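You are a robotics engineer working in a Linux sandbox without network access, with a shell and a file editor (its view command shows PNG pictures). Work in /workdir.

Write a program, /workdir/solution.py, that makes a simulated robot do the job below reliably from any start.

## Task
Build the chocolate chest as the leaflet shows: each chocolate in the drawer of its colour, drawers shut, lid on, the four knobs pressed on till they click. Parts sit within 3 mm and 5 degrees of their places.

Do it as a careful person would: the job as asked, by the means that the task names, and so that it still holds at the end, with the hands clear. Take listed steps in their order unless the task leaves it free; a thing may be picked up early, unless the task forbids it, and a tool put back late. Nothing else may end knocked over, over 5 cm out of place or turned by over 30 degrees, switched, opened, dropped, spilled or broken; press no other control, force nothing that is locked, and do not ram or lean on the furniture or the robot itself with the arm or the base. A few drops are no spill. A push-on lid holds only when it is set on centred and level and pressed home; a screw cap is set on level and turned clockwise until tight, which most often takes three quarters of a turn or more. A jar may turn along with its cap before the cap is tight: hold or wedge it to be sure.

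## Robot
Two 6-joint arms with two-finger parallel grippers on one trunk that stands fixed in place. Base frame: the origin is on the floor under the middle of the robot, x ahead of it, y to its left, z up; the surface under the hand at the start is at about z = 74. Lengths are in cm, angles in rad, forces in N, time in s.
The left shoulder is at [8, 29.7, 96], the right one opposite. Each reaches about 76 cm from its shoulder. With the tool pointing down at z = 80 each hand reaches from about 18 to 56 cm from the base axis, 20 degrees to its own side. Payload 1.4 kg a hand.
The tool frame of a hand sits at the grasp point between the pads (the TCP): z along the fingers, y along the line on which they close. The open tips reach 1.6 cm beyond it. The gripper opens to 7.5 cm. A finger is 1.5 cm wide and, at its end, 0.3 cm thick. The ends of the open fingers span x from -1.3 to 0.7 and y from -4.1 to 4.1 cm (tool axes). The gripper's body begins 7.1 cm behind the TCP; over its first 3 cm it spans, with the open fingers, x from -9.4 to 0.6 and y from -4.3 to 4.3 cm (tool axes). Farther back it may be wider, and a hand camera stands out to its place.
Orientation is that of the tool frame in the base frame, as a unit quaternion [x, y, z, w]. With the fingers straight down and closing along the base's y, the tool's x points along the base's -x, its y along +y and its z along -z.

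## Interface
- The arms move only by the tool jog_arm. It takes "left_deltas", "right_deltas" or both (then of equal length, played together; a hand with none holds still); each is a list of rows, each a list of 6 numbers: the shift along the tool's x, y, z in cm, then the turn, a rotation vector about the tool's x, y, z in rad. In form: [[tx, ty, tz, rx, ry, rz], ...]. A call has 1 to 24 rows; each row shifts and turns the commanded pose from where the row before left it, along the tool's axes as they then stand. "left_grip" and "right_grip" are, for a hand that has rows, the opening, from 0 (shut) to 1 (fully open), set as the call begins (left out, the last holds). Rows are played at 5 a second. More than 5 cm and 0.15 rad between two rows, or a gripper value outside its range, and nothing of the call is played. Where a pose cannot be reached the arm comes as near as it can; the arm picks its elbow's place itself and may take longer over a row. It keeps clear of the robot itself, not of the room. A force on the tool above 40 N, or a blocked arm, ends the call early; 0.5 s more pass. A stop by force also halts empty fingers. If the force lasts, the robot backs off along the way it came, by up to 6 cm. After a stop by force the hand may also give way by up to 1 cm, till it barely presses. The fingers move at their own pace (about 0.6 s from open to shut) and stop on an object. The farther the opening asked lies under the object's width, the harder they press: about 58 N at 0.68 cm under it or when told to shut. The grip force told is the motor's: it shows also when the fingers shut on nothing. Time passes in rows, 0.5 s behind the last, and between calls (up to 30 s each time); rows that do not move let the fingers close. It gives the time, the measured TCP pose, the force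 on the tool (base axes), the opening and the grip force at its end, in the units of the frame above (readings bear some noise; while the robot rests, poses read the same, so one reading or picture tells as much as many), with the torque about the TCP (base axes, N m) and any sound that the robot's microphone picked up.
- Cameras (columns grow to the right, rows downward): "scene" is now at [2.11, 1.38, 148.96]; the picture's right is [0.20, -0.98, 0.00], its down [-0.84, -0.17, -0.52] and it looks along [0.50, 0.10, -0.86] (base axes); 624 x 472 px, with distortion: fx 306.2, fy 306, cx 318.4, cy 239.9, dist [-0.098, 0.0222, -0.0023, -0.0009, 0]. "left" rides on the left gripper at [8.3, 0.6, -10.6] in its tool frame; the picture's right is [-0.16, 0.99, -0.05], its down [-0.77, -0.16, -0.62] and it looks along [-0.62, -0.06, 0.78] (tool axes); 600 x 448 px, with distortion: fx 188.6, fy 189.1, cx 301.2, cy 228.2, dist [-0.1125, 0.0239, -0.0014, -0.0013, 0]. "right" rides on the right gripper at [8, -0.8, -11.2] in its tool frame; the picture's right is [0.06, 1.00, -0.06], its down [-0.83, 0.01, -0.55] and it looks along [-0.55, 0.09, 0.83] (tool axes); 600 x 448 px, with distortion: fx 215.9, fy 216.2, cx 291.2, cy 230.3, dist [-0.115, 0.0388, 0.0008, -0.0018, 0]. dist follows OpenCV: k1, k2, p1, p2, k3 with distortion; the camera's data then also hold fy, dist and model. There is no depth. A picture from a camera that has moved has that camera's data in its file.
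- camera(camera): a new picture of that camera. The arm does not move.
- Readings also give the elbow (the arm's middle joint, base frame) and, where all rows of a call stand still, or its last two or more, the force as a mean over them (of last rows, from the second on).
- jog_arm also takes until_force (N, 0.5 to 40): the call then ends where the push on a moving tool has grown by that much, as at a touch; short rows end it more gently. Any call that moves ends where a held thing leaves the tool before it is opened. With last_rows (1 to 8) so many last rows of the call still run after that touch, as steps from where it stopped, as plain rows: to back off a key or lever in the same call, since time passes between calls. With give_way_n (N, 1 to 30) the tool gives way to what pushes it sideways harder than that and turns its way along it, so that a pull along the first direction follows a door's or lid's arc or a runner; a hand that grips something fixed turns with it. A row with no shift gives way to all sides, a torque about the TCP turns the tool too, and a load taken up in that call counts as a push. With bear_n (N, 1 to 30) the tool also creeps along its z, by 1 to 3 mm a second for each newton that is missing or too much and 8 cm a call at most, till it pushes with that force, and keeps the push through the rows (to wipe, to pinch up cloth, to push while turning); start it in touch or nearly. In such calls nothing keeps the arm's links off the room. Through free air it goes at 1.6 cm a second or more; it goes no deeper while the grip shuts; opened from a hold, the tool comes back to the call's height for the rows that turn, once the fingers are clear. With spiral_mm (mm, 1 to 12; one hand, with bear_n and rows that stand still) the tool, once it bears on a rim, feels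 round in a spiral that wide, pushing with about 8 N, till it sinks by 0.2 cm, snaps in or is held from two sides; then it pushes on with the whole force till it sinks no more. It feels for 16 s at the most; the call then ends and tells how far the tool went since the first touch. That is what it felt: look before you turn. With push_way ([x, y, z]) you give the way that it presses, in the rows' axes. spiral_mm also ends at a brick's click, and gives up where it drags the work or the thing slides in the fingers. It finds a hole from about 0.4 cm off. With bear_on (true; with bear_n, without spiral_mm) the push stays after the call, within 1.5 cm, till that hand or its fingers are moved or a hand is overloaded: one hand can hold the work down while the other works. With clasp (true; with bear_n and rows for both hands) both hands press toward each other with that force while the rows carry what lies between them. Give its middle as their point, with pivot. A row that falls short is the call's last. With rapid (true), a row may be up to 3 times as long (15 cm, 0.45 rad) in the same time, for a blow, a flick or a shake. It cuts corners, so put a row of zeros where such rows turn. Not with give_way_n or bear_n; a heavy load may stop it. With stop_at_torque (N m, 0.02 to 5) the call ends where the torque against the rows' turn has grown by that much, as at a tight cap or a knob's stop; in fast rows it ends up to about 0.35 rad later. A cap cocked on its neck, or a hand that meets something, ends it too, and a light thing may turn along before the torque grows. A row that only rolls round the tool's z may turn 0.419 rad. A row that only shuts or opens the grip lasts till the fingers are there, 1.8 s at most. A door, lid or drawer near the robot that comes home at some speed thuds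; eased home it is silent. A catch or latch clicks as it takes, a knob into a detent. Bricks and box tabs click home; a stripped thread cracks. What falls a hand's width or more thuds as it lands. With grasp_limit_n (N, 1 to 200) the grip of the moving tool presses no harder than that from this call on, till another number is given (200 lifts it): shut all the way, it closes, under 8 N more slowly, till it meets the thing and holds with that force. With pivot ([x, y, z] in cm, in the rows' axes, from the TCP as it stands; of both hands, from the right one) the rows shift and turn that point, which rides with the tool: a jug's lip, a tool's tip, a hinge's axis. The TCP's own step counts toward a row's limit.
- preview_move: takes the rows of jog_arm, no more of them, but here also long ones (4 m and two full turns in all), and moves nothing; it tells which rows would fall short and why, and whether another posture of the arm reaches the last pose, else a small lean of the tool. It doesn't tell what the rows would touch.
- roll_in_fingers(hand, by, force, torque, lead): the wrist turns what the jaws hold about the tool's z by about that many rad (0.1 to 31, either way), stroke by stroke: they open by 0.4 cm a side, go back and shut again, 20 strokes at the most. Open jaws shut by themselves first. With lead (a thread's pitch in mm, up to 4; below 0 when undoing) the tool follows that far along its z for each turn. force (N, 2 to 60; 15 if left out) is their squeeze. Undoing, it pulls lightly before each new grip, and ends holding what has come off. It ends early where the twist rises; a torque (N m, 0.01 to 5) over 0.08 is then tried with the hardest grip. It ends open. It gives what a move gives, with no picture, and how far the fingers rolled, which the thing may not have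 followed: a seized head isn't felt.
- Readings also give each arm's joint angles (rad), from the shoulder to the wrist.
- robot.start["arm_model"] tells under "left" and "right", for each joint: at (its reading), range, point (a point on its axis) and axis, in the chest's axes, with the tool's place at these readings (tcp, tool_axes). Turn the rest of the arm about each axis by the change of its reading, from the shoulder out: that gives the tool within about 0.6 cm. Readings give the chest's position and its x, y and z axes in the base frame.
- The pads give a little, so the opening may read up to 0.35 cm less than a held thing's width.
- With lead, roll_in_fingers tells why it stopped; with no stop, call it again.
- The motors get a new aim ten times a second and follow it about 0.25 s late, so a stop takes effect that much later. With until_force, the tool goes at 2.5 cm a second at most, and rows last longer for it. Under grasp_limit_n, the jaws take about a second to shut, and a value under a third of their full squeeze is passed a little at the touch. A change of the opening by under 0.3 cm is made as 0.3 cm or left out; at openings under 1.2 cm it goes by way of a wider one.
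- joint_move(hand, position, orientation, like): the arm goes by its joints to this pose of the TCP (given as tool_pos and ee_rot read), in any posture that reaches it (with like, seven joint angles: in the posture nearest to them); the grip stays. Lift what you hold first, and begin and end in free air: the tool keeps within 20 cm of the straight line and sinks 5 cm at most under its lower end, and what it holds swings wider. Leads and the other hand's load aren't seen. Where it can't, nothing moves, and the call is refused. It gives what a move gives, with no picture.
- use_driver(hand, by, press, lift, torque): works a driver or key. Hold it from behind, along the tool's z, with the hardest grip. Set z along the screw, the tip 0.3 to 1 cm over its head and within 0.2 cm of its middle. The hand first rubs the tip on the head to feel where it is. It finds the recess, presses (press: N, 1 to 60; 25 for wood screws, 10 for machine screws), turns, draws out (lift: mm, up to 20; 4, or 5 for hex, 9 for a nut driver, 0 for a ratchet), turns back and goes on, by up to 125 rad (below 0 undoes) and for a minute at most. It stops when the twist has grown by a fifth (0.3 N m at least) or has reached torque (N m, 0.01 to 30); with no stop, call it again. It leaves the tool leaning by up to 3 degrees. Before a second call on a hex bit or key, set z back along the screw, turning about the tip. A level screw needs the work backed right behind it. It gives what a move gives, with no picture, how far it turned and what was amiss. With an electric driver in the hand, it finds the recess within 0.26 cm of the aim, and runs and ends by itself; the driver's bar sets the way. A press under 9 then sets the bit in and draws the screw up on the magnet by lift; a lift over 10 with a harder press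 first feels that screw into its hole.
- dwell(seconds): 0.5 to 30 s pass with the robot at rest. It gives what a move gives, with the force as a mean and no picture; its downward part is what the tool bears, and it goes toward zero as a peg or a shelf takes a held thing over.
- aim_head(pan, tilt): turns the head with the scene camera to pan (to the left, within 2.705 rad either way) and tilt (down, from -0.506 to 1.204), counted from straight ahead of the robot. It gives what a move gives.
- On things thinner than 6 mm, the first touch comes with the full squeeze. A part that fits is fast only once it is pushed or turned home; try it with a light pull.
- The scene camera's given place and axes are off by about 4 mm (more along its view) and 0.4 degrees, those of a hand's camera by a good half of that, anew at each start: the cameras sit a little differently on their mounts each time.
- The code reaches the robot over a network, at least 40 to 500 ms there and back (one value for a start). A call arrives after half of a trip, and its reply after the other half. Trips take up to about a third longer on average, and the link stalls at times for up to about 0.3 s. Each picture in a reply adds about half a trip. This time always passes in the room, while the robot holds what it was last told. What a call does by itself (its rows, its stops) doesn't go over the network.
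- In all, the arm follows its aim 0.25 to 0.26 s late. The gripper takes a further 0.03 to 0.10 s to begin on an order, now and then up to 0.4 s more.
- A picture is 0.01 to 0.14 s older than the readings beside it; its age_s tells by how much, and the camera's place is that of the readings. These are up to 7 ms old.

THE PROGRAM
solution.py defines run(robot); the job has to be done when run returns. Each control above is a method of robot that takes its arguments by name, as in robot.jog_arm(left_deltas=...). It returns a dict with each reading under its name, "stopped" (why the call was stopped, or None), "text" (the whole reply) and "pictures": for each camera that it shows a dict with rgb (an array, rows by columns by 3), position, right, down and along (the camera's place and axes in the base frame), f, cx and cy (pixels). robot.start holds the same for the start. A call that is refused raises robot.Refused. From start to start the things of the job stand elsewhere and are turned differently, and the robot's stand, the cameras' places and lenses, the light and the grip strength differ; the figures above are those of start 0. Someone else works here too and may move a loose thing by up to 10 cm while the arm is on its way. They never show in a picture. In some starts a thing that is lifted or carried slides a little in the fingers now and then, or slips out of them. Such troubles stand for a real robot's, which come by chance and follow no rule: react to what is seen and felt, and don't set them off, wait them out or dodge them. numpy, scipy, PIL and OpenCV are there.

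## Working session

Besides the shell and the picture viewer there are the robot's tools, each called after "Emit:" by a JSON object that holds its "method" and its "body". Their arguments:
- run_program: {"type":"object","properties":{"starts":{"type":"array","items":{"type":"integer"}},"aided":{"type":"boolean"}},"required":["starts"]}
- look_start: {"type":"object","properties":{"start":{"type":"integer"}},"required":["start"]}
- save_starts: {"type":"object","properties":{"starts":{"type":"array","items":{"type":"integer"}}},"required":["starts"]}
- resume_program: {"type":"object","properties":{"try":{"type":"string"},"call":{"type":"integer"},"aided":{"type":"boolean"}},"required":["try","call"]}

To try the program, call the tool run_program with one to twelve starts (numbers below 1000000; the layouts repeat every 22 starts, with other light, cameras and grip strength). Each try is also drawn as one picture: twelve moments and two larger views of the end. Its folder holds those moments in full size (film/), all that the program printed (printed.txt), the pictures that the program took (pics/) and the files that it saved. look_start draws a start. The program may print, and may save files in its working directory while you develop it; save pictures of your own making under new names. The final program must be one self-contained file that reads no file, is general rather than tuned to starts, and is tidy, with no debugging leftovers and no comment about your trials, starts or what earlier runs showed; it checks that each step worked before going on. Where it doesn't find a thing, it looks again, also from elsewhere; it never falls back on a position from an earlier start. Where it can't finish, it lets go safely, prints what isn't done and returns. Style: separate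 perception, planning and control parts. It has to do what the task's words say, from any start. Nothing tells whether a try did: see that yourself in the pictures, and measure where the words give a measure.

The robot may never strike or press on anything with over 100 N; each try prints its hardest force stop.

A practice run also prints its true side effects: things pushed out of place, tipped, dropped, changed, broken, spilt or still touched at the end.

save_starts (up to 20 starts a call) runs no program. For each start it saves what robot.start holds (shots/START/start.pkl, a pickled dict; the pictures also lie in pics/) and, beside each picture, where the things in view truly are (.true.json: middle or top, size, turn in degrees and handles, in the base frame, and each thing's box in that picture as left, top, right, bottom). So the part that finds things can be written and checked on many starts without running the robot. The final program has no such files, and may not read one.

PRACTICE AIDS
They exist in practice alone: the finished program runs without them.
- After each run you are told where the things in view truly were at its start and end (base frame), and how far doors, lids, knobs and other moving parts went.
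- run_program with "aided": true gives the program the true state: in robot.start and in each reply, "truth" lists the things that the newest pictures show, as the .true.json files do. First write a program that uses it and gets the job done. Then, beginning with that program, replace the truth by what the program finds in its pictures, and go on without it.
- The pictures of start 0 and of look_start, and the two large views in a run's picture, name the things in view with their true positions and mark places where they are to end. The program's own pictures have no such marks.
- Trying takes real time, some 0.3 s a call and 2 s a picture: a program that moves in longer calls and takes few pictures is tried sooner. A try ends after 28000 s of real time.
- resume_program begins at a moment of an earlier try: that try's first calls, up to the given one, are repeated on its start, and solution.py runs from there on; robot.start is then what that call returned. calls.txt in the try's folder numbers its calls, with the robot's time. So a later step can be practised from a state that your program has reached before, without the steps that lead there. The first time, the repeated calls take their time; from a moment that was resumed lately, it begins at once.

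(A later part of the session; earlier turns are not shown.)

Emit:
{"method": "run_program", "body": {"starts": [0]}}

```text
start 0: the program ran to its end; ended at 14 s after 17 calls; force stops 0; side effects: none; picture: runs/020_start0/film.png
truly, at the start (base frame, cm): chest carcass middle [50.6, 8.3, 78.6], turned 124.0 degrees; gold divider middle [64.2, 48.1, 76.4], turned -6.0 degrees; white shelf insert middle [51.2, 55.6, 75.9], turned -113.0 degrees; gold bow lid middle [52.1, -21.5, 75.6], turned 166.0 degrees; red paper drawer middle [64.4, 26.1, 75.7], turned -115.0 degrees; red foil chocolate middle [63.4, -7.0, 75.2], turned -81.0 degrees; purple paper drawer middle [51.9, 42.6, 75.7], turned 68.0 degrees; purple foil chocolate middle [58.6, 21.2, 75.2], turned -68.0 degrees; green paper drawer middle [49.4, 22.2, 75.7], turned -105.0 degrees; green foil chocolate middle [31.7, 33.2, 75.2], turned 94.0 degrees; blue paper drawer middle [66.4, 36.7, 75.7], turned 83.0 degrees; blue foil chocolate middle [63.3, 7.7, 75.2], turned 151.0 degrees; gold drawer knob middle [38.7, 13.2, 75.0], turned 74.0 degrees; gold drawer knob middle [69.9, 19.5, 75.0], turned -83.0 degrees; gold drawer knob middle [51.7, 28.5, 75.0], turned -90.0 degrees; gold drawer knob middle [31.8, -1.9, 75.0], turned -34.0 degrees
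truly, at the end (base frame, cm): chest carcass middle [50.6, 8.3, 78.6], turned 124.0 degrees; gold divider middle [64.2, 48.1, 76.4], turned -6.0 degrees; white shelf insert middle [51.2, 55.6, 75.9], turned -113.0 degrees; gold bow lid middle [52.1, -21.5, 75.6], turned 166.0 degrees; red paper drawer middle [64.4, 26.1, 75.7], turned -115.0 degrees; red foil chocolate middle [63.4, -7.0, 75.2], turned -81.0 degrees; purple paper drawer middle [51.9, 42.6, 75.7], turned 68.0 degrees; purple foil chocolate middle [58.6, 21.2, 75.2], turned -68.0 degrees; green paper drawer middle [49.4, 22.2, 75.7], turned -105.0 degrees; green foil chocolate middle [31.7, 33.2, 75.2], turned 94.0 degrees; blue paper drawer middle [66.4, 36.7, 75.7], turned 83.0 degrees; gold drawer knob middle [38.7, 13.2, 75.0], turned 74.0 degrees; gold drawer knob middle [69.9, 19.5, 75.0], turned -83.0 degrees; gold drawer knob middle [51.7, 28.5, 75.0], turned -90.0 degrees; gold drawer knob middle [31.8, -1.9, 75.0], turned -34.0 degrees; large white cake slice middle [42.9, -62.3, 76.9], turned -96.0 degrees
cpu 0 calls 5
```

```bash
cd /workdir && cat runs/020_start0/log.txt | sed 's/np.int64//g' | cut -c1-200
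```

```text
[4 10s] down 13 (13, 12, 85.7) the arm would meet the robot's body
[4 10s] down 15 (15, 12, 85.7) the arm would meet the robot's body
[4 10s] down 17 (17, 12, 85.7) the arm would meet the robot's body
[4 10s] down 19 False every row is in reach
[4 10s] back 77 (17.0, 12, 77) the arm would meet the robot's body
[4 10s] back 79 (18.0, 12, 79) the arm would meet the robot's body
[4 10s] back 81 (18.0, 12, 81) the arm would meet the robot's body
[4 10s] back 83 (18.0, 12, 83) the arm would meet the robot's body
[4 10s] back 85 (18.0, 12, 85) the arm would meet the robot's body
[4 10s] back 87 (11.5, 12, 87) the arm would meet the robot's body
[5 13s] none 45
[5 13s] 45 30 14 [ 37.48   3.83 100.17] the arm would meet the other arm -2.25 ((0), (0)) [-2.25 -0.3   0.74]
[5 13s] 45 30 19 [ 39.   4. 102.] the arm would meet the other arm -1.75 ((0), (0)) [-1.75 -0.1   2.28]
[5 13s] none -40
[5 13s] none 90
[5 13s] none 130
```

```bash
cd /workdir && wc -l src/*.py dev/*.py tools/* && cat src/a_geometry.py src/b_solids.py src/c_models.py
```

```text
   207 src/a_geometry.py
    77 src/b_solids.py
   115 src/c_models.py
   245 src/d_picture.py
   203 src/e_belief.py
   242 src/f_tracker.py
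   178 src/g_search.py
   314 src/h_planning.py
    85 src/i_ways.py
   197 src/j_control.py
   241 src/k_skills.py
    98 src/l_fitting.py
    33 src/m_job.py
    36 dev/aid.py
    35 dev/armerr.py
    74 dev/ba.py
    75 dev/base0.py
    22 dev/best.py
    26 dev/cols.py
    15 dev/cols2.py
    42 dev/e1.py
    27 dev/e2.py
    38 dev/e3.py
    45 dev/e4.py
    31 dev/e5.py
    22 dev/fine.py
    27 dev/fing.py
    74 dev/fitlib.py
    86 dev/hooks.py
    27 dev/kin0.py
     9 dev/leaf.py
    29 dev/lib.py
    19 dev/lib2.py
    31 dev/pmodels.py
    30 dev/replay.py
    12 dev/t1.py
    10 dev/t2.py
    23 dev/tsurvey.py
     9 dev/x1.py
     8 dev/x2.py
    18 dev/x3.py
    15 dev/x4.py
    14 dev/x5.py
    23 dev/x6.py
     4 tools/build.sh
     4 tools/crop.py
    13 tools/lay.py
    16 tools/mont.py
    29 tools/ov.py
     8 tools/sub.py
  3261 total
"""Build the chocolate chest with two soft arms.

The file has five parts: geometry, models, perception, planning and control, followed by
the job itself. Lengths are in cm, angles in rad, poses are 4 x 4 matrices.
"""
import itertools
import math
from functools import lru_cache
from types import SimpleNamespace

import cv2
import numpy as np
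from scipy.spatial import ConvexHull

cv2.setNumThreads(1)

# =============================================================================
# Geometry and arm kinematics
# =============================================================================

X, Y, Z = np.eye(3)
rad = math.radians
norm = np.linalg.norm


def rot_x(a):
    c, s = math.cos(a), math.sin(a)
    return np.array([[1, 0, 0], [0, c, -s], [0, s, c]])


def rot_y(a):
    c, s = math.cos(a), math.sin(a)
    return np.array([[c, 0, s], [0, 1, 0], [-s, 0, c]])


def rot_z(a):
    c, s = math.cos(a), math.sin(a)
    return np.array([[c, -s, 0], [s, c, 0], [0, 0, 1]])


def skew(v):
    return np.array([[0, -v[2], v[1]], [v[2], 0, -v[0]], [-v[1], v[0], 0]])


def rot_exp(v):
    angle = norm(v)
    if angle < 1e-9:
        return np.eye(3) + skew(v)
    k = skew(np.asarray(v) / angle)
    return np.eye(3) + math.sin(angle) * k + (1 - math.cos(angle)) * k @ k


def rot_log(R):
    v = np.array([R[2, 1] - R[1, 2], R[0, 2] - R[2, 0], R[1, 0] - R[0, 1]]) / 2
    sin, cos = norm(v), (np.trace(R) - 1) / 2
    if sin < 1e-6:
        return v if cos > 0 else cv2.Rodrigues(np.ascontiguousarray(R))[0].ravel()
    return v * math.atan2(sin, cos) / sin


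def pose(p=(0, 0, 0), R=None):
    T = np.eye(4)
    T[:3, 3] = p
    if R is not None:
        T[:3, :3] = R
    return T


def inv(T):
    return pose(-T[:3, 3] @ T[:3, :3], T[:3, :3].T)


def apply(T, points):
    return np.asarray(points) @ T[:3, :3].T + T[:3, 3]


def shifted(T, offset):
    return pose(T[:3, 3] + offset, T[:3, :3])


def twist(d):
    """The pose that shifts by d[:3] and turns by the rotation vector d[3:]."""
    return pose(d[:3], rot_exp(d[3:]))


def untwist(T):
    return np.concatenate([T[:3, 3], rot_log(T[:3, :3])])


def adjoint(T):
    """Carries a small twist from the frame T into the frame that T is given in."""
    A = np.zeros((6, 6))
    A[:3, :3] = A[3:, 3:] = T[:3, :3]
    A[:3, 3:] = skew(T[:3, 3]) @ T[:3, :3]
    return A


def separation(A, B):
    """Distance and angle between two poses."""
    d = untwist(inv(A) @ B)
    return norm(d[:3]), norm(d[3:])


def straight(A, B, step, turn=0.12):
    """Poses on the straight way from A (left out) to B."""
    d = untwist(inv(A) @ B)
    count = int(max(norm(d[:3]) / step, norm(d[3:]) / turn)) + 1
    return [A @ twist(d * (i + 1) / count) for i in range(count)]


def yaw_of(T):
    return math.atan2(T[1, 0], T[0, 0])


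def tilt_of(T):
    return math.acos(min(1.0, max(-1.0, T[2, 2])))


def wrap(angle, period=2 * math.pi):
    return (angle + period / 2) % period - period / 2


def unit(v):
    return v / np.maximum(norm(v, axis=-1, keepdims=True), 1e-12)


HANDS = ("left", "right")
ARM_BASE = {"left": np.array([6.0, 30.0, 96.0]), "right": np.array([6.0, -30.0, 96.0])}
TOOL_DOWN = np.diag([-1.0, 1.0, -1.0])
WRIST_IN_TOOL = np.array([-4.4, 0.0, -16.63])
SHOULDER_OFFSET, UPPER_ARM, FOREARM, WRIST_DROP = 2.0, 26.4, np.array([24.5, 0.0, 6.0]), 7.4
JOINT_LOW = np.array([-2.5, -1.536, -1.536, -3.106, -1.536, -2.059])
JOINT_HIGH = np.array([2.5, 2.059, 1.483, -0.035, 1.536, 2.059])


def other(hand):
    return HANDS[1 - HANDS.index(hand)]


def joints_from_reading(hand, angles):
    """The six joint angles, counted alike for both arms."""
    sign = -1 if hand == "left" else 1
    quarter = math.pi / 2
    return np.array([sign * angles[0], angles[1], angles[3] - quarter, angles[4] - quarter,
                     sign * (quarter - angles[5]), -sign * angles[6]])


def chain(hand, q):
    """The tool pose, and a point and the axis of each joint."""
    R0 = rot_z(q[0])
    shoulder = ARM_BASE[hand] + R0[:, 0] * SHOULDER_OFFSET
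    elbow = shoulder + R0 @ rot_y(q[1])[:, 2] * UPPER_ARM
    knuckle = elbow + R0 @ rot_y(q[1] + q[2]) @ FOREARM
    R3 = R0 @ rot_y(q[1] + q[2] + q[3])
    wrist = knuckle - R3[:, 2] * WRIST_DROP
    R = R3 @ rot_x(q[4]) @ rot_z(q[5]) @ TOOL_DOWN
    points = np.array([ARM_BASE[hand], shoulder, elbow, knuckle, wrist, wrist])
    axes = np.array([Z, R0[:, 1], R0[:, 1], R0[:, 1], R3[:, 0], -R[:, 2]])
    return pose(wrist - R @ WRIST_IN_TOOL, R), points, axes


def forward(hand, q):
    return chain(hand, q)[0]


def jacobian(hand, q):
    """Shift and turn of the TCP (base axes) for a turn of each joint."""
    T, points, axes = chain(hand, q)
    return np.vstack([np.cross(axes, T[:3, 3] - points).T, axes.T])


def gravity_torques(hand, q):
    """The load of the arm's own weight on each joint, in N m."""
    T, p, axes = chain(hand, q)
    centres = np.vstack([(p[:4] + p[1:5]) / 2, p[4], apply(T, (-3.5, 0, -10))])
    weights = np.outer([0, 12.8, 9.8, 4.4, 3.9, 7.8], -Z)
    return np.array([np.cross(centres[j:] - p[j], weights[j:]).sum(axis=0) @ axes[j]
                     for j in range(6)]) / 100


def inverse(hand, T, margin=0.0):
    """Joint angles for a tool pose, or None if they are not `margin` inside their ranges."""
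    w = T[:3, 3] + T[:3, :3] @ WRIST_IN_TOOL - ARM_BASE[hand]
    q0 = math.atan2(w[1], w[0])
    M = rot_z(-q0) @ T[:3, :3] @ TOOL_DOWN
    pitch = math.atan2(M[0, 2], M[2, 2])
    x = math.hypot(w[0], w[1]) - SHOULDER_OFFSET + WRIST_DROP * math.sin(pitch)
    z = w[2] + WRIST_DROP * math.cos(pitch)
    fore = math.hypot(FOREARM[0], FOREARM[2])
    cos = (x * x + z * z - UPPER_ARM ** 2 - fore ** 2) / (2 * UPPER_ARM * fore)
    if abs(cos) > 1:
        return None
    bend = math.acos(cos)
    q1 = math.atan2(x, z) - math.atan2(fore * math.sin(bend), UPPER_ARM + fore * cos)
    q2 = bend - math.pi / 2 + math.atan2(FOREARM[2], FOREARM[0])
    q = np.array([q0, q1, q2, pitch - q1 - q2, math.asin(min(1.0, max(-1.0, -M[1, 2]))),
                  math.atan2(M[1, 0], M[1, 1])])
    return q if joint_room(q) > margin else None


def joint_room(q):
    return min((q - JOINT_LOW).min(), (JOINT_HIGH - q).min())


def tool_axes(heading, pitch=0.0, roll=0.0):
    """Fingers down, camera looking toward `heading`; `pitch` swings the fingers ahead."""
    return rot_z(heading) @ rot_x(roll) @ rot_y(-pitch) @ TOOL_DOWN


# =============================================================================
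# Models: every thing is a set of coloured convex solids
# =============================================================================

COLOURS = ("table", "white", "pink", "gold", "red", "green", "blue", "purple", "wood", "black",
           "brown", "unknown")
COLOUR = {name: i for i, name in enumerate(COLOURS)}
FLAVOURS = ("red", "green", "blue", "purple")
MAX_PLANES = 14


def solid(colour, corners, planes, edges=(), is_round=False, traced=True):
    padding = np.tile([0.0, 0.0, 0.0, -1e3], (MAX_PLANES - len(planes), 1))
    return SimpleNamespace(colour=COLOUR[colour], corners=corners, edges=edges, is_round=is_round,
                           planes=np.vstack([planes, padding]), traced=traced)


def box(colour, xs, ys, zs, traced=True):
    spans = np.sort(np.array([xs, ys, zs], float), axis=1)
    corners = np.array(list(itertools.product(*spans)))
    planes = np.vstack([np.c_[-np.eye(3), spans[:, 0]], np.c_[np.eye(3), -spans[:, 1]]])
    edges = [(i, i | bit) for bit in (4, 2, 1) for i in range(8) if not i & bit]
    return solid(colour, corners, planes, edges, traced=traced)


def turned(colour, profile, frame=np.eye(4), traced=True):
    """A convex body of revolution about the frame's z; `profile` lists (radius, height)."""
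    angles = np.arange(32) * math.pi / 16
    circle = np.c_[np.cos(angles), np.sin(angles), 0 * angles]
    corners = np.vstack([circle * r + Z * h for r, h in profile])
    normals = np.vstack([circle[::4], unit(circle[2::8] + Z), Z, -Z]) @ frame[:3, :3].T
    corners = apply(frame, corners)
    planes = np.c_[normals, -(corners @ normals.T).max(axis=0)]
    return solid(colour, corners, planes, is_round=True, traced=traced)


def hull(colour, corners, traced=False):
    corners = np.array(corners, float)
    shell = ConvexHull(corners)
    faces = np.unique(shell.equations.round(5), axis=0)
    on_face = abs(corners @ faces[:, :3].T + faces[:, 3]) < 1e-3
    edges = [(i, j) for i, j in itertools.combinations(range(len(corners)), 2)
             if (on_face[i] & on_face[j]).sum() > 1]
    return solid(colour, corners, faces, edges, traced=traced)


class Shape:
    """Solids packed into arrays, with points strewn along their edges."""

    def __init__(self, solids, step=0.35):
        self.solids = solids
        self.planes = np.array([s.planes for s in solids])
        self.colours = np.array([s.colour for s in solids])
        self.traced = np.array([s.traced for s in solids])
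        self.is_round = np.array([s.is_round for s in solids])
        self.boxes = np.array([list(itertools.product(*zip(s.corners.min(0), s.corners.max(0))))
                               for s in solids])
        self.low, self.high = self.boxes.min(axis=(0, 1)), self.boxes.max(axis=(0, 1))
        self.middle, self.radius = (self.low + self.high) / 2, norm(self.high - self.low) / 2
        rows = []
        for index, s in enumerate(solids):
            for i, j in s.edges:
                span = s.corners[j] - s.corners[i]
                count = int(norm(span) / step)
                rows += [[*(s.corners[i] + span * (k + 0.5) / count), *unit(span), index]
                         for k in range(count)]
        rows = np.array(rows).reshape(-1, 7)
        self.points, self.tangents, self.owner = rows[:, :3], rows[:, 3:6], rows[:, 6].astype(int)
        skin = np.vstack([s.corners[::1 + s.is_round] for s in solids] + [self.points])
        self.skin = skin[np.sort(np.unique((skin / 0.13).round(), axis=0, return_index=True)[1])]


def moved_planes(planes, T, scale=1.0):
    normals = planes[..., :3] @ T[:3, :3].T
    return np.concatenate([normals, (planes[..., 3] * scale - normals @ T[:3, 3])[..., None]], -1)


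# The parts at scale 1. Each has its origin in the middle of its foot and its front toward -y.

def carcass_solids():
    side, wall, front, back, floor, rail, ledge, top = 6.15, 6.47, -3.38, 3.5, 0.79, 1.45, 4.24, 9.04
    solids = [box("white", (-7.49, 7.49), (-4.62, 4.62), (0, floor)),
              box("pink", (-wall, wall), (back, 3.82), (floor, top)),
              box("white", (-0.39, 0.39), (front, -3.14), (floor, rail))]
    for s in (-1, 1):
        solids += [box("pink", (s * side, s * wall), (front, back), (floor, top)),
                   box("white", (s * 5.9, s * side), (front, back), (floor, ledge), traced=False),
                   box("pink", (s * 5.93, s * side), (front, -3.13), (ledge, 8.6), traced=False),
                   box("white", (s * 0.18, s * 0.39), (-3.14, back), (floor, rail)),
                   box("white", (s * 0.18, s * 0.39), (2.7, back), (rail, ledge))]
        solids += [box("white", (s * wall, s * (wall + 0.015)), (y, y + 1.25), (floor, top - 0.01))
                   for y in -2.79 + 2.367 * np.arange(3)]
    return solids + [box("white", (x, x + 1.25), (3.82, 3.835), (floor, top - 0.01))
                     for x in -5.56 + 2.467 * np.arange(5)]


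def drawer_solids(colour):
    return [box(colour, (-2.666, 2.666), (-3.385, -3.065), (0, 3.29)),
            box(colour, (-2.666, 2.666), (3.185, 3.385), (0, 3.29)),
            box(colour, (-2.666, -2.46), (-3.065, 3.185), (0, 3.29)),
            box(colour, (2.46, 2.666), (-3.065, 3.185), (0, 3.29)),
            box(colour, (-2.46, 2.46), (-3.065, 3.185), (0, 0.3), traced=False),
            turned("gold", [(0.2, 0), (0.2, 0.25), (0.2, 0.5)], PEG),
            turned("brown", [(1.73, 0.3), (1.73, 1.01)], pose((0, 0.06, 0)), traced=False)]


def shelf_solids():
    return [box("white", (-6.08, 6.08), (-3.21, 3.21), (0, 0.26)),
            box("white", (-0.36, 0.36), (-3.21, 3.21), (0.26, 3.8)),
            box("white", (-6.08, -5.87), (-3.21, 3.21), (0.26, 3.8)),
            box("white", (5.87, 6.08), (-3.21, 3.21), (0.26, 3.8))]


def lid_solids():
    return [box("pink", (-6.86, 6.86), (-4.0, 4.0), (0, 1.1)),
            box("gold", (-6.87, 6.87), (-0.7, 0.7), (0, 1.11)),
            box("gold", (-0.7, 0.7), (-4.01, 4.01), (0, 1.11)),
            turned("gold", [(2.2, 1.1), (2.2, 2.2), (1.5, 3.1)], traced=False)]


def stand_solids():
    return [box("wood", (-2.0, 2.0), (-4.5, 4.5), (0, STAND_FLOOR), traced=False),
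            box("wood", (-0.5, -0.2), (-3.8, 3.8), (STAND_FLOOR, 1.8), traced=False),
            box("wood", (0.2, 0.5), (-3.8, 3.8), (STAND_FLOOR, 1.8), traced=False)]


@lru_cache(maxsize=None)
def shape_of(kind, flavour=None):
    if kind == "drawer":
        return Shape(drawer_solids(flavour))
    if kind == "chocolate":
        return Shape([turned(flavour, [(1.33, 0), (1.36, 0.75), (1.36, 1.5), (1.19, 1.89),
                                       (0.76, 2.17), (0.1, 2.27)])])
    if kind == "knob":
        return Shape([turned("gold", [(0.73, 0), (0.733, 0.43), (0.73, 0.86)]),
                      turned("gold", [(0.85, 0.86), (0.853, 1.27), (0.85, 1.68), (0.47, 1.79),
                                      (0.05, 1.84)])])
    if kind == "divider":
        return Shape([box("gold", (-0.14, 0.14), (-3.22, 3.22), (0, 3.44))])
    return Shape({"carcass": carcass_solids, "shelf": shelf_solids, "lid": lid_solids,
                  "stand": stand_solids}[kind]())


MAIN_COLOUR = {"carcass": "pink", "lid": "pink", "shelf": "white", "divider": "gold", "knob": "gold"}
STAND_FLOOR = 0.65
MAT = 0.09
PEG = pose((0, -3.385, 1.69), rot_x(math.pi / 2))
CUP = pose((0, 0.06, 0.3))
SEATS = {"divider": pose((0, 0.18, 0.79)), "shelf": pose((0, 0.18, 4.24)),
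         "lid": pose((0, 0.22, 8.2))}
BAYS = [pose((x, 0.08, z)) for z in (0.79, 4.5) for x in (-3.13, 3.13)]

# The robot. A finger is given by cuts across it: z, its span in x, and its thickness at both edges.

PAD_MIDDLE = -0.05
FINGER_TIP = 1.6
FINGER_CUTS = ((FINGER_TIP, -0.62, 0.5, 0.2, 0.26), (-1.2, -2.6, 0.55, 0.45, 0.82),
               (-4.8, -5.6, 0.6, 1.6, 2.33), (-7.1, -9.2, 0.6, 2.4, 2.5))


def finger_solids(gap, side):
    rings = [[(x, PAD_MIDDLE + side * (gap / 2 + y), z)
              for x, thick in ((x0, t0), (x1, t1)) for y in (0, thick)]
             for z, x0, x1, t0, t1 in FINGER_CUTS]
    return [hull("black", lower + upper, traced=i == 0)
            for i, (lower, upper) in enumerate(zip(rings, rings[1:]))]


@lru_cache(maxsize=None)
def gripper_shape(gap):
    return Shape(finger_solids(gap, -1) + finger_solids(gap, 1) + [
        box("black", (-9.4, 0.8), (-4.6, 4.6), (-10.1, -6.6), traced=False),
        box("black", (-8.2, -0.6), (-3.8, 3.8), (-20, -10.1), traced=False)])


@lru_cache(maxsize=None)
def link_shape(length, radius):
    return Shape([turned("unknown", [(radius, -3.5), (radius, length + 3.5)], traced=False)])


CAMERA_SHAPE = Shape([box("black", (-1.7, 1.7), (-1.7, 1.7), (-3.3, -0.1), traced=False)], 1.0)


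def link_poses(hand, q):
    """The arm's links as cylinders, each with its pose."""
    points = chain(hand, q)[1]
    for a, b, radius in ((1, 2, 5.0), (2, 3, 5.5), (3, 4, 5.5)):
        span = points[b] - points[a]
        axes = rot_z(math.atan2(span[1], span[0])) @ rot_y(math.acos(unit(span)[2]))
        yield link_shape(round(norm(span)), radius), pose(points[a], axes)
```

```bash
cd /workdir && cat src/h_planning.py src/i_ways.py
```

```text
# =============================================================================
# Planning 1: room for the arms
# =============================================================================

MOUNTING_BOARD = (Shape([box("black", (-20, 13.5), (-50, 50), (85, 95)),
                         box("black", (-20, 9), (-25, 25), (0, 85))], 3.0), np.eye(4), 1)
PARKED = {hand: inverse(hand, pose((20, 48 * side, 97), tool_axes(rad(50) * side, rad(5))))
          for hand, side in zip(HANDS, (1, -1))}
FULLY_OPEN = 7.5


def gap_between(a, b, limit):
    """The distance between two bodies, up to `limit`; below 0 where they overlap."""
    for (first, T, scale), (second, U, size) in ((a, b), (b, a)):
        points = apply(inv(U) @ T, first.skin * scale) / size
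        reach = max(limit, 0) / size
        points = points[((points > second.low - reach) & (points < second.high + reach)).all(axis=1)]
        if len(points):
            depth = second.planes[..., :3] @ points.T + second.planes[..., 3:]
            limit = min(limit, depth.max(axis=1).min() * size)
    return limit


class Room:
    """What one arm has to keep clear of. `moved` gives other poses for parts, or None for gone."""

    def __init__(self, belief, hand, moved=None, with_other_arm=True):
        self.belief, self.hand = belief, hand
        poses = {part: belief.pose(part) for part in belief.located()}
        for part, T in (moved or {}).items():
            for kin in belief.family(part):
                poses[kin] = None if T is None else T @ inv(belief.pose(part)) @ belief.pose(kin)
        self.bodies = [(part.shape, T, belief.scale) for part, T in poses.items() if T is not None]
        self.bodies += [MOUNTING_BOARD] + belief.robot_bodies(other(hand)) * with_other_arm
        self.middles = np.array([apply(T, shape.middle * k) for shape, T, k in self.bodies])
        self.radii = np.array([shape.radius * k for shape, _, k in self.bodies])

    def around(self, body, limit, table=True):
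        shape, T, scale = body
        if table:
            limit = min(limit, (shape.skin @ T[2, :3]).min() * scale + T[2, 3] - self.belief.table)
        apart = norm(self.middles - apply(T, shape.middle * scale), axis=1) - self.radii
        for index in np.nonzero(apart < shape.radius * scale + limit)[0]:
            limit = gap_between(body, self.bodies[index], limit)
        return limit

    def clearance(self, q, gap, load=(), limit=1.5):
        """Room round the arm at motor angles q; camera and links need more than the fingers."""
        bodies = self.belief.robot_bodies(self.hand, q, gap)
        carried = [((shape, bodies[0][1] @ local, self.belief.scale), 0) for shape, local in load]
        for body, extra in [(bodies[0], 0), (bodies[1], 0.2), (bodies[-1], 0)] + carried:
            limit = self.around(body, limit + extra) - extra
            if limit < 0:
                break
        return limit

    def raised(self, q, height):
        """A posture with the tool higher up, leaning ahead if the arm is too short otherwise."""
        T = forward(self.hand, q)
        for lean in (0, 0.15, 0.3, 0.5):
            R = rot_exp(-lean * rot_z(q[0])[:, 1]) @ T[:3, :3]
            higher = inverse(self.hand, pose(T[:3, 3] + Z * height, R), 0.02)
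            if higher is not None and higher[2] > -1.1:
                return higher
        return q - np.eye(6)[1] * height / 40

    def route(self, start, goal, gap, load=()):
        """Postures to pass through, by straight moves of the joints."""
        ends = [self.clearance(q, gap, load) for q in (start, goal)]
        tools = [forward(self.hand, q) for q in (start, goal)]
        best, best_excess = None, -np.inf
        for level in (None, 8, 12, 16, 21, 27):
            way = [start, goal]
            if level:
                way[1:1] = [self.raised(q, max(self.belief.table + level - T[2, 3], 0))
                            for q, T in zip(way, tools)]
            excess = np.inf
            for a, b in zip(way, way[1:]):
                for q in np.linspace(a, b, int(abs(b - a) @ JOINT_LEVERS / 2.5) + 2)[1:]:
                    place = forward(self.hand, q)[:3, 3]
                    needed = min(1.4, *(end - 0.15 + 0.12 * norm(place - T[:3, 3])
                                        for end, T in zip(ends, tools)))
                    excess = min(excess, self.clearance(q, gap, load) - needed)
                    if excess < best_excess:
                        break
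            if excess >= 0:
                return way[1:]
            if excess > best_excess:
                best, best_excess = way[1:], excess
        return best


JOINT_LEVERS = np.array([45, 35, 30, 20, 15, 8])


def posture_cost(q):
    """Grows toward the joints' limits, a stretched elbow and a wrist bent far aside."""
    return (max(0, 0.3 - joint_room(q)) * 6 + max(0, -0.7 - q[2]) * 4
            + max(0, abs(q[4]) - 0.7) * 3 + 0.1 * abs(q[5]))


def posture(belief, hand, T, margin=0.05):
    q = belief.motors_for(hand, T, margin)
    return q if q is not None and q[2] > -1.2 + margin and abs(q[4]) < 1.3 else None


# =============================================================================
# Planning 2: grasps, and ways to get a part from one grasp to another
# =============================================================================

PAD_POINT = np.array([-0.1, PAD_MIDDLE, 0.85])


def pinches(style, points, closing, width, spare, pitches, cost=0.0, leans=(0,)):
    """Grasps that close along `closing` on each point, from above or pitched about that axis.

    A lean tips the pads out of true as they close, for more reach; the part then follows them.
    """
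    for point, side, pitch, lean in itertools.product(points, (1, -1), pitches, leans):
        heading = math.atan2(-side * closing[0], side * closing[1])
        yield SimpleNamespace(style=style, point=np.array(point, float), width=width, spare=spare,
                              axes=tool_axes(heading, rad(pitch)), pitch=pitch,
                              lean=rot_exp(np.cross(Z, closing) * rad(lean)), cost=cost + 0.45 * abs(lean))


@lru_cache(maxsize=None)
def grasps_of(kind):
    slopes = (-25, 0, 15, 30, 42)
    if kind == "carcass":
        sides = [(x, y, 7.9) for x in (-6.31, 6.31) for y in (-1.2, 1.0)]
        return [*pinches("wall", sides, X, 0.32, 2.5, slopes, 0.3),
                *pinches("wall", [(x, 3.66, 7.9) for x in (-3, 0, 3)], Y, 0.32, 2.5, slopes),
                *pinches("wall", [(x, 0, 8.95) for x in (-6.31, 6.31)], X, 0.32, 2.0, slopes, 2.3),
                *pinches("wall", [(0, 3.66, 8.95)], Y, 0.32, 2.0, slopes, 2.0)]
    if kind == "divider":
        return [*pinches("faces", [(0, y, 2.7) for y in (-2.3, -1.2, 0, 1.2, 2.3)], X, 0.28, 2.0,
                         (20, 30, 42), leans=(0, -4, 4, -8, 8, -11, 11, -14, 14))]
    if kind == "drawer":
        return [*pinches("sides", [(0, y, 1.7) for y in (-2.5, 0, 2.5)], X, 5.33, 2.0, slopes + (36,)),
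                *pinches("wall", [(x, 0, 2.3) for x in (-2.56, 2.56)], X, 0.2, 2.0, slopes, 0.7),
                *pinches("wall", [(0, 3.28, 2.3)], Y, 0.2, 2.0, slopes, 0.7)]
    if kind == "shelf":
        return [*pinches("middle", [(0, y, 2.4) for y in (-1.2, 0, 1.2)], X, 0.72, 2.5, slopes),
                *pinches("wall", [(x, 0, 2.4) for x in (-5.97, 5.97)], X, 0.2, 2.0, slopes, 1.0),
                *pinches("ends", [(0, 0, 2.4)], Y, 6.42, 2.0, slopes, 1.5)]
    point, width, spare, slopes = {"lid": ((0, 0, 2.15), 4.0, 3.0, (0, 15, 30, 42)),
                                   "chocolate": ((0, 0, 1.3), 2.72, 1.8, (0, 10, 20, 30, 42)),
                                   "knob": ((0, 0, 1.2), 1.7, 1.8, (-42, 0, 20, 35, 45))}[kind]
    return [grasp for turn in np.arange(12) * math.pi / 12
            for grasp in pinches("round", [point], rot_z(turn) @ X, width, spare, slopes)]


def tool_in_part(grasp, scale):
    axes = grasp.lean @ grasp.axes
    return pose(grasp.point * scale - axes @ PAD_POINT, axes)


def settled(grasp):
    return SimpleNamespace(**{**vars(grasp), "lean": np.eye(3), "cost": 0.0})


def opening_for(grasp, scale, spare=None):
    return min(grasp.width * scale + (spare or grasp.spare), FULLY_OPEN)


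def backed_off(T, distance, way=None):
    return shifted(T, unit(Z - T[:3, 2] if way is None else way) * distance)


def grasp_cost(room, grasp, T, margin, spare=None, way=None):
    """How awkward a grasp is with the part at T; None if it cannot be made.

    The jaws stand `spare` wider than the part, and the hand comes and goes along `way`.
    """
    belief = room.belief
    tool = T @ tool_in_part(grasp, belief.scale)
    at, before = (posture(belief, room.hand, U, margin) for U in (tool, backed_off(tool, 3, way)))
    if at is None or before is None:
        return None
    opening = opening_for(grasp, belief.scale, spare)
    if room.clearance(at, opening, limit=0.3) < 0.05:
        return None
    aside = room.around(belief.robot_bodies(room.hand, at, opening)[0], 0.6, table=False)
    above = room.clearance(before, opening, limit=0.6)
    if above < 0.1:
        return None
    return grasp.cost + max(posture_cost(at), posture_cost(before)) + 3 * (0.6 - min(aside, above))


def free_spots(belief, part, table, keep_out):
    """Places on the table with room for the part, spread apart, the roomiest first."""
    spots = np.mgrid[24:53:2, -30:50:2].reshape(2, -1).T.astype(float)
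    crowd = np.vstack([apply(belief.pose(p), p.shape.skin[::7] * belief.scale)[:, :2]
                       for p in belief.located() if p.root() is not part] + [keep_out])
    size = norm((part.shape.high - part.shape.low)[:2]) * belief.scale / 2
    room = np.minimum(norm(spots[:, None] - crowd, axis=2).min(axis=1),
                      [inside(table, spot) - 3 for spot in spots]) - size
    merit = np.minimum(room, 6) - 0.08 * norm(spots - (36, 12), axis=1)
    chosen = []
    for index in np.argsort(-merit):
        if room[index] > 1.2 and all(norm(spots[index] - spot) > 8 for spot, _ in chosen):
            chosen.append((spots[index], 0.3 * max(0, 5 - room[index])))
    return chosen[:7]


def plan_transfer(belief, part, end_cost, stations, avoid=()):
    """The cheapest way to a grasp that `end_cost(hand, grasp)` accepts.

    The part may be set down at `stations` (pose, cost) on the way. Gives the first leg as
    (hand, grasp, station pose or None if that grasp is the last), or None.
    """
    options = [(hand, grasp) for hand in HANDS for grasp in grasps_of(part.kind)]
    places = [(belief.pose(part), 0.0)] + list(stations)
    ending = np.array([np.inf if (c := end_cost(hand, settled(grasp))) is None else c
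                       for hand, grasp in options])
    costs = np.full((len(places), len(options)), np.inf)
    checked, rooms = set(), {}

    def estimate(place):
        for k, (hand, grasp) in enumerate(options):
            q = posture(belief, hand, places[place][0] @ tool_in_part(grasp, belief.scale))
            if q is not None:
                costs[place, k] = grasp.cost + posture_cost(q)

    def check(place, k):
        hand, grasp = options[k]
        if (place, hand) not in rooms:
            rooms[place, hand] = Room(belief, hand, {part: places[place][0]}, False)
        cost = grasp_cost(rooms[place, hand], grasp, places[place][0], 0.14 if place else 0.05)
        failures = sum(h == hand and g is grasp for h, g in avoid)
        costs[place, k] = np.inf if cost is None else cost + 1.5 * failures
        checked.add((place, k))

    def cheapest():
        tolls = np.array([np.inf] + [4 + toll for _, toll in stations])[:, None]
        held, history = [costs[0]], []
        for _ in range(3):
            down = held[-1] + costs + tolls
            up = down.min(axis=1, keepdims=True) + costs
            history.append((down.argmin(axis=1), up.argmin(axis=0)))
            held.append(up.min(axis=0))
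        total = np.array(held) + ending
        stops, k = np.unravel_index(total.argmin(), total.shape)
        steps = []
        for brought_by, taken_at in history[:stops][::-1]:
            place = taken_at[k]
            steps[:0] = [(place, brought_by[place]), (place, k)]
            k = brought_by[place]
        return total.min(), [(0, k)] + steps

    for batch in ([0], range(1, len(places))):
        for place in batch:
            estimate(place)
        total, steps = cheapest()
        while total < np.inf and not checked.issuperset(steps):
            for step in set(steps) - checked:
                check(*step)
            total, steps = cheapest()
        if total < 4 + ending.min():
            break
    if total == np.inf:
        return None
    return *options[steps[0][1]], places[steps[1][0]][0] if len(steps) > 1 else None


def plan_view(belief, hand, target, distance, unlike=(), room_needed=3.0, along=None):
    """A posture from which the hand's camera sees a point, if wanted roughly along a line."""
    room, mount = Room(belief, hand), belief.mounts[hand]
    azimuth = math.atan2(*(target - ARM_BASE[hand])[1::-1])
    choices = []
    for turn, pitch, slant in itertools.product(range(-100, 101, 25), (-20, 0, 20, 40, 55), (8, 22)):
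        R = tool_axes(azimuth + rad(turn), rad(pitch))
        sight = R @ rot_y(-rad(slant)) @ Z
        q = posture(belief, hand, pose(target - sight * distance - R @ mount[:3, 3], R), 0.1)
        if q is not None and sight[2] < -0.45:
            sameness = sum(math.exp(-norm(q[3:] - seen[3:]) ** 2 / 0.6) for seen in unlike)
            askew = 0 if along is None else 1 - abs(sight @ along)
            choices.append((posture_cost(q) + 0.2 * norm(q - belief.arms[hand].q) + 3 * sameness
                            + 5 * askew, q, sight))
    for _, q, sight in sorted(choices, key=lambda choice: choice[0]):
        line = target - np.outer(np.arange(4, distance - 4, 0.25), sight)
        hidden = any((moved_planes(s.planes, T, k) @ np.c_[line, np.ones(len(line))].T).max(axis=1).min() < 0
                     for s, T, k in room.bodies if norm(apply(T, s.middle * k) - target) > 2)
        if not hidden and room.clearance(q, FULLY_OPEN, limit=room_needed + 0.1) > room_needed:
            return q
    return None


def work_zone(home, scale):
    """Points that cover the ground needed under and in front of the chest."""
    spots = np.mgrid[-9:9.1:1.5, -14:6.1:1, 0:1].reshape(3, -1).T
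    return apply(home, spots * scale)[:, :2]


def in_the_way(belief, carcass, home):
    zone = work_zone(home, belief.scale)
    return [part for part in belief.located() if part.root() is not carcass and norm(
        apply(belief.pose(part), part.shape.skin[::7] * belief.scale)[:, None, :2] - zone, axis=2).min() < 1]


def plan_home(belief, carcass, table):
    """Where to build: within reach of both hands, the open front toward the left shoulder."""
    choices = []
    for reach, bearing in itertools.product((39, 41, 43), np.radians(range(-58, -24, 4))):
        spot = ARM_BASE["left"] * (1, 1, 0) + rot_z(bearing)[:, 0] * reach + Z * belief.table
        home = pose(spot, rot_z(bearing - QUARTER))
        cost = (sum(9 if part.kind == "stand" else 1 for part in in_the_way(belief, carcass, home))
                + 0.1 * abs(reach - 41) + 0.3 * max(0, norm((spot - ARM_BASE["right"])[:2]) - 44)
                + 0.5 * abs(bearing + 0.75)
                + max(0, 3 - min(inside(table, corner) for corner in apply(home, carcass.shape.boxes[0]))))
        choices.append((cost, home))
    return min(choices, key=lambda choice: choice[0])[1]


# =============================================================================
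# Planning 3: the way of each part into its seat
# =============================================================================

def stage(y, z, tilt, tolerance, free=False):
    """A pose short of the seat, with the far edge `tilt` degrees down; `free` if nothing touches."""
    return SimpleNamespace(offset=pose((0, y, z), rot_x(-rad(tilt))), free=free,
                           tolerance=np.array(tolerance))


def way_in(points, stages, hands, spare, retreat=None):
    return SimpleNamespace(points=np.array(points, float), stages=stages, hands=hands, spare=spare,
                           retreat=retreat)


def foot(x, y):
    return [(-x, y, 0), (x, y, 0), (-x, -y, 0), (x, -y, 0)]


WAYS_IN = {
    "divider": way_in([(0, 3.2, 0), (0, 3.2, 3.4), (0, -3.2, 0)], [
        stage(-6.0, 5.5, 5, 1.0),
        stage(-0.3, 4.1, 5, [(0.03, 0.13, 0.15), (0.07, 0.2, 0.3), (0.1, 0.3, 0.3)], free=True),
        stage(-0.3, 2.9, 5, (0.15, 0.3, 0.4)),
        stage(-0.25, 0.6, 5, (0.12, 0.25, 0.25)),
        stage(0.1, 0.5, 2, (0.15, 0.3, 0.35)),
        stage(0.1, -0.2, 0, (0.15, 0.3, 0.38))], ("left",), 1.2),
    "drawer": way_in(foot(2.6, 3.3), [
        stage(-9.0, 1.0, 0, 1.0),
        stage(-7.3, 0.35, 0, [(0.045, 0.2, 0.15)] * 2 + [(0.08, 0.2, 0.2)] * 2, free=True),
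        stage(-5.8, 0.25, 0, (0.15, 0.45, 0.3)),
        stage(-2.6, 0.05, 0, (0.2, 0.5, 0.3))], ("left",), 1.2),
    "shelf": way_in(foot(6.0, 3.2), [
        stage(-1.0, 7.0, 6, 1.0),
        stage(-0.35, 5.55, 6, [(0.04, 0.15, 0.15)] * 2 + [(0.06, 0.2, 0.2)] * 2, free=True),
        stage(-0.35, 4.4, 6, (0.15, 0.3, 0.3)),
        stage(0.15, 4.35, 4, (0.15, 0.3, 0.3)),
        stage(0.15, 3.2, 0, (0.2, 0.35, 0.45)),
        stage(0.0, -0.2, 0, (0.2, 0.3, 0.38))], ("left",), 1.5),
    "lid": way_in(foot(6.6, 3.8), [
        stage(0, 3.0, 0, 1.0),
        stage(0, 1.3, 0, (0.07, 0.08, 0.16), free=True),
        stage(0, -0.25, 0, (0.3, 0.3, 0.45))], HANDS, 2.0),
    "chocolate": way_in([(0, 0, 0)], [
        stage(-0.3, 4.2, 0, 1.0),
        stage(0, 3.4, 0, (0.12, 0.15, 0.4), free=True),
        stage(0, 1.2, 0, (0.07, 0.08, 0.2), free=True),
        stage(0, 0.15, 0, (0.15, 0.15, 0.2))], HANDS, 0.6, Z),
}


def seatings(kind):
    """The ways (turn, cost) in which a part may be held while it goes into its seat."""
    if kind == "chocolate":
        return [(pose(Z * 1.3 * math.sin(rad(math.hypot(side, ahead))),
                      rot_y(rad(side)) @ rot_x(rad(ahead)) @ rot_z(rad(yaw))), 0.1 * math.hypot(side, ahead))
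                for side, ahead in ((0, 0), (7, 0), (-7, 0), (7, 7), (-7, 7), (13, 0), (-13, 0))
                for yaw in range(0, 360, 15)]
    return [(np.eye(4), 0.0)] + [(HALF_TURN, 0.0)] * (kind != "drawer")


def plan_seating(belief, part, seat):
    """A function that gives the cost and the turn of the best seating for a hand and a grasp."""
    way, known = WAYS_IN[part.kind], {}
    rooms = {hand: Room(belief, hand, {part: None}, False) for hand in way.hands}
    first, last = (seat @ belief.scaled(way.stages[k].offset) for k in (0, -1))

    def cost_of(hand, grasp, turn):
        key = hand, *(turn @ tool_in_part(grasp, 1)).round(3).ravel()
        if key not in known:
            known[key] = None
            if posture(belief, hand, first @ turn @ tool_in_part(grasp, belief.scale)) is not None:
                known[key] = grasp_cost(rooms[hand], grasp, last @ turn, 0.15, way.spare, way.retreat)
        return known[key]

    def best(hand, grasp):
        choices = [(cost + toll + 0.8 * (1 + (turn[:3, :3] @ grasp.axes)[0, 1]), turn)
                   for turn, toll in turns * (hand in way.hands)
                   if (cost := cost_of(hand, grasp, turn)) is not None]
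        return min(choices, key=lambda choice: choice[0], default=(None, None))

    turns = seatings(part.kind)
    return best
```

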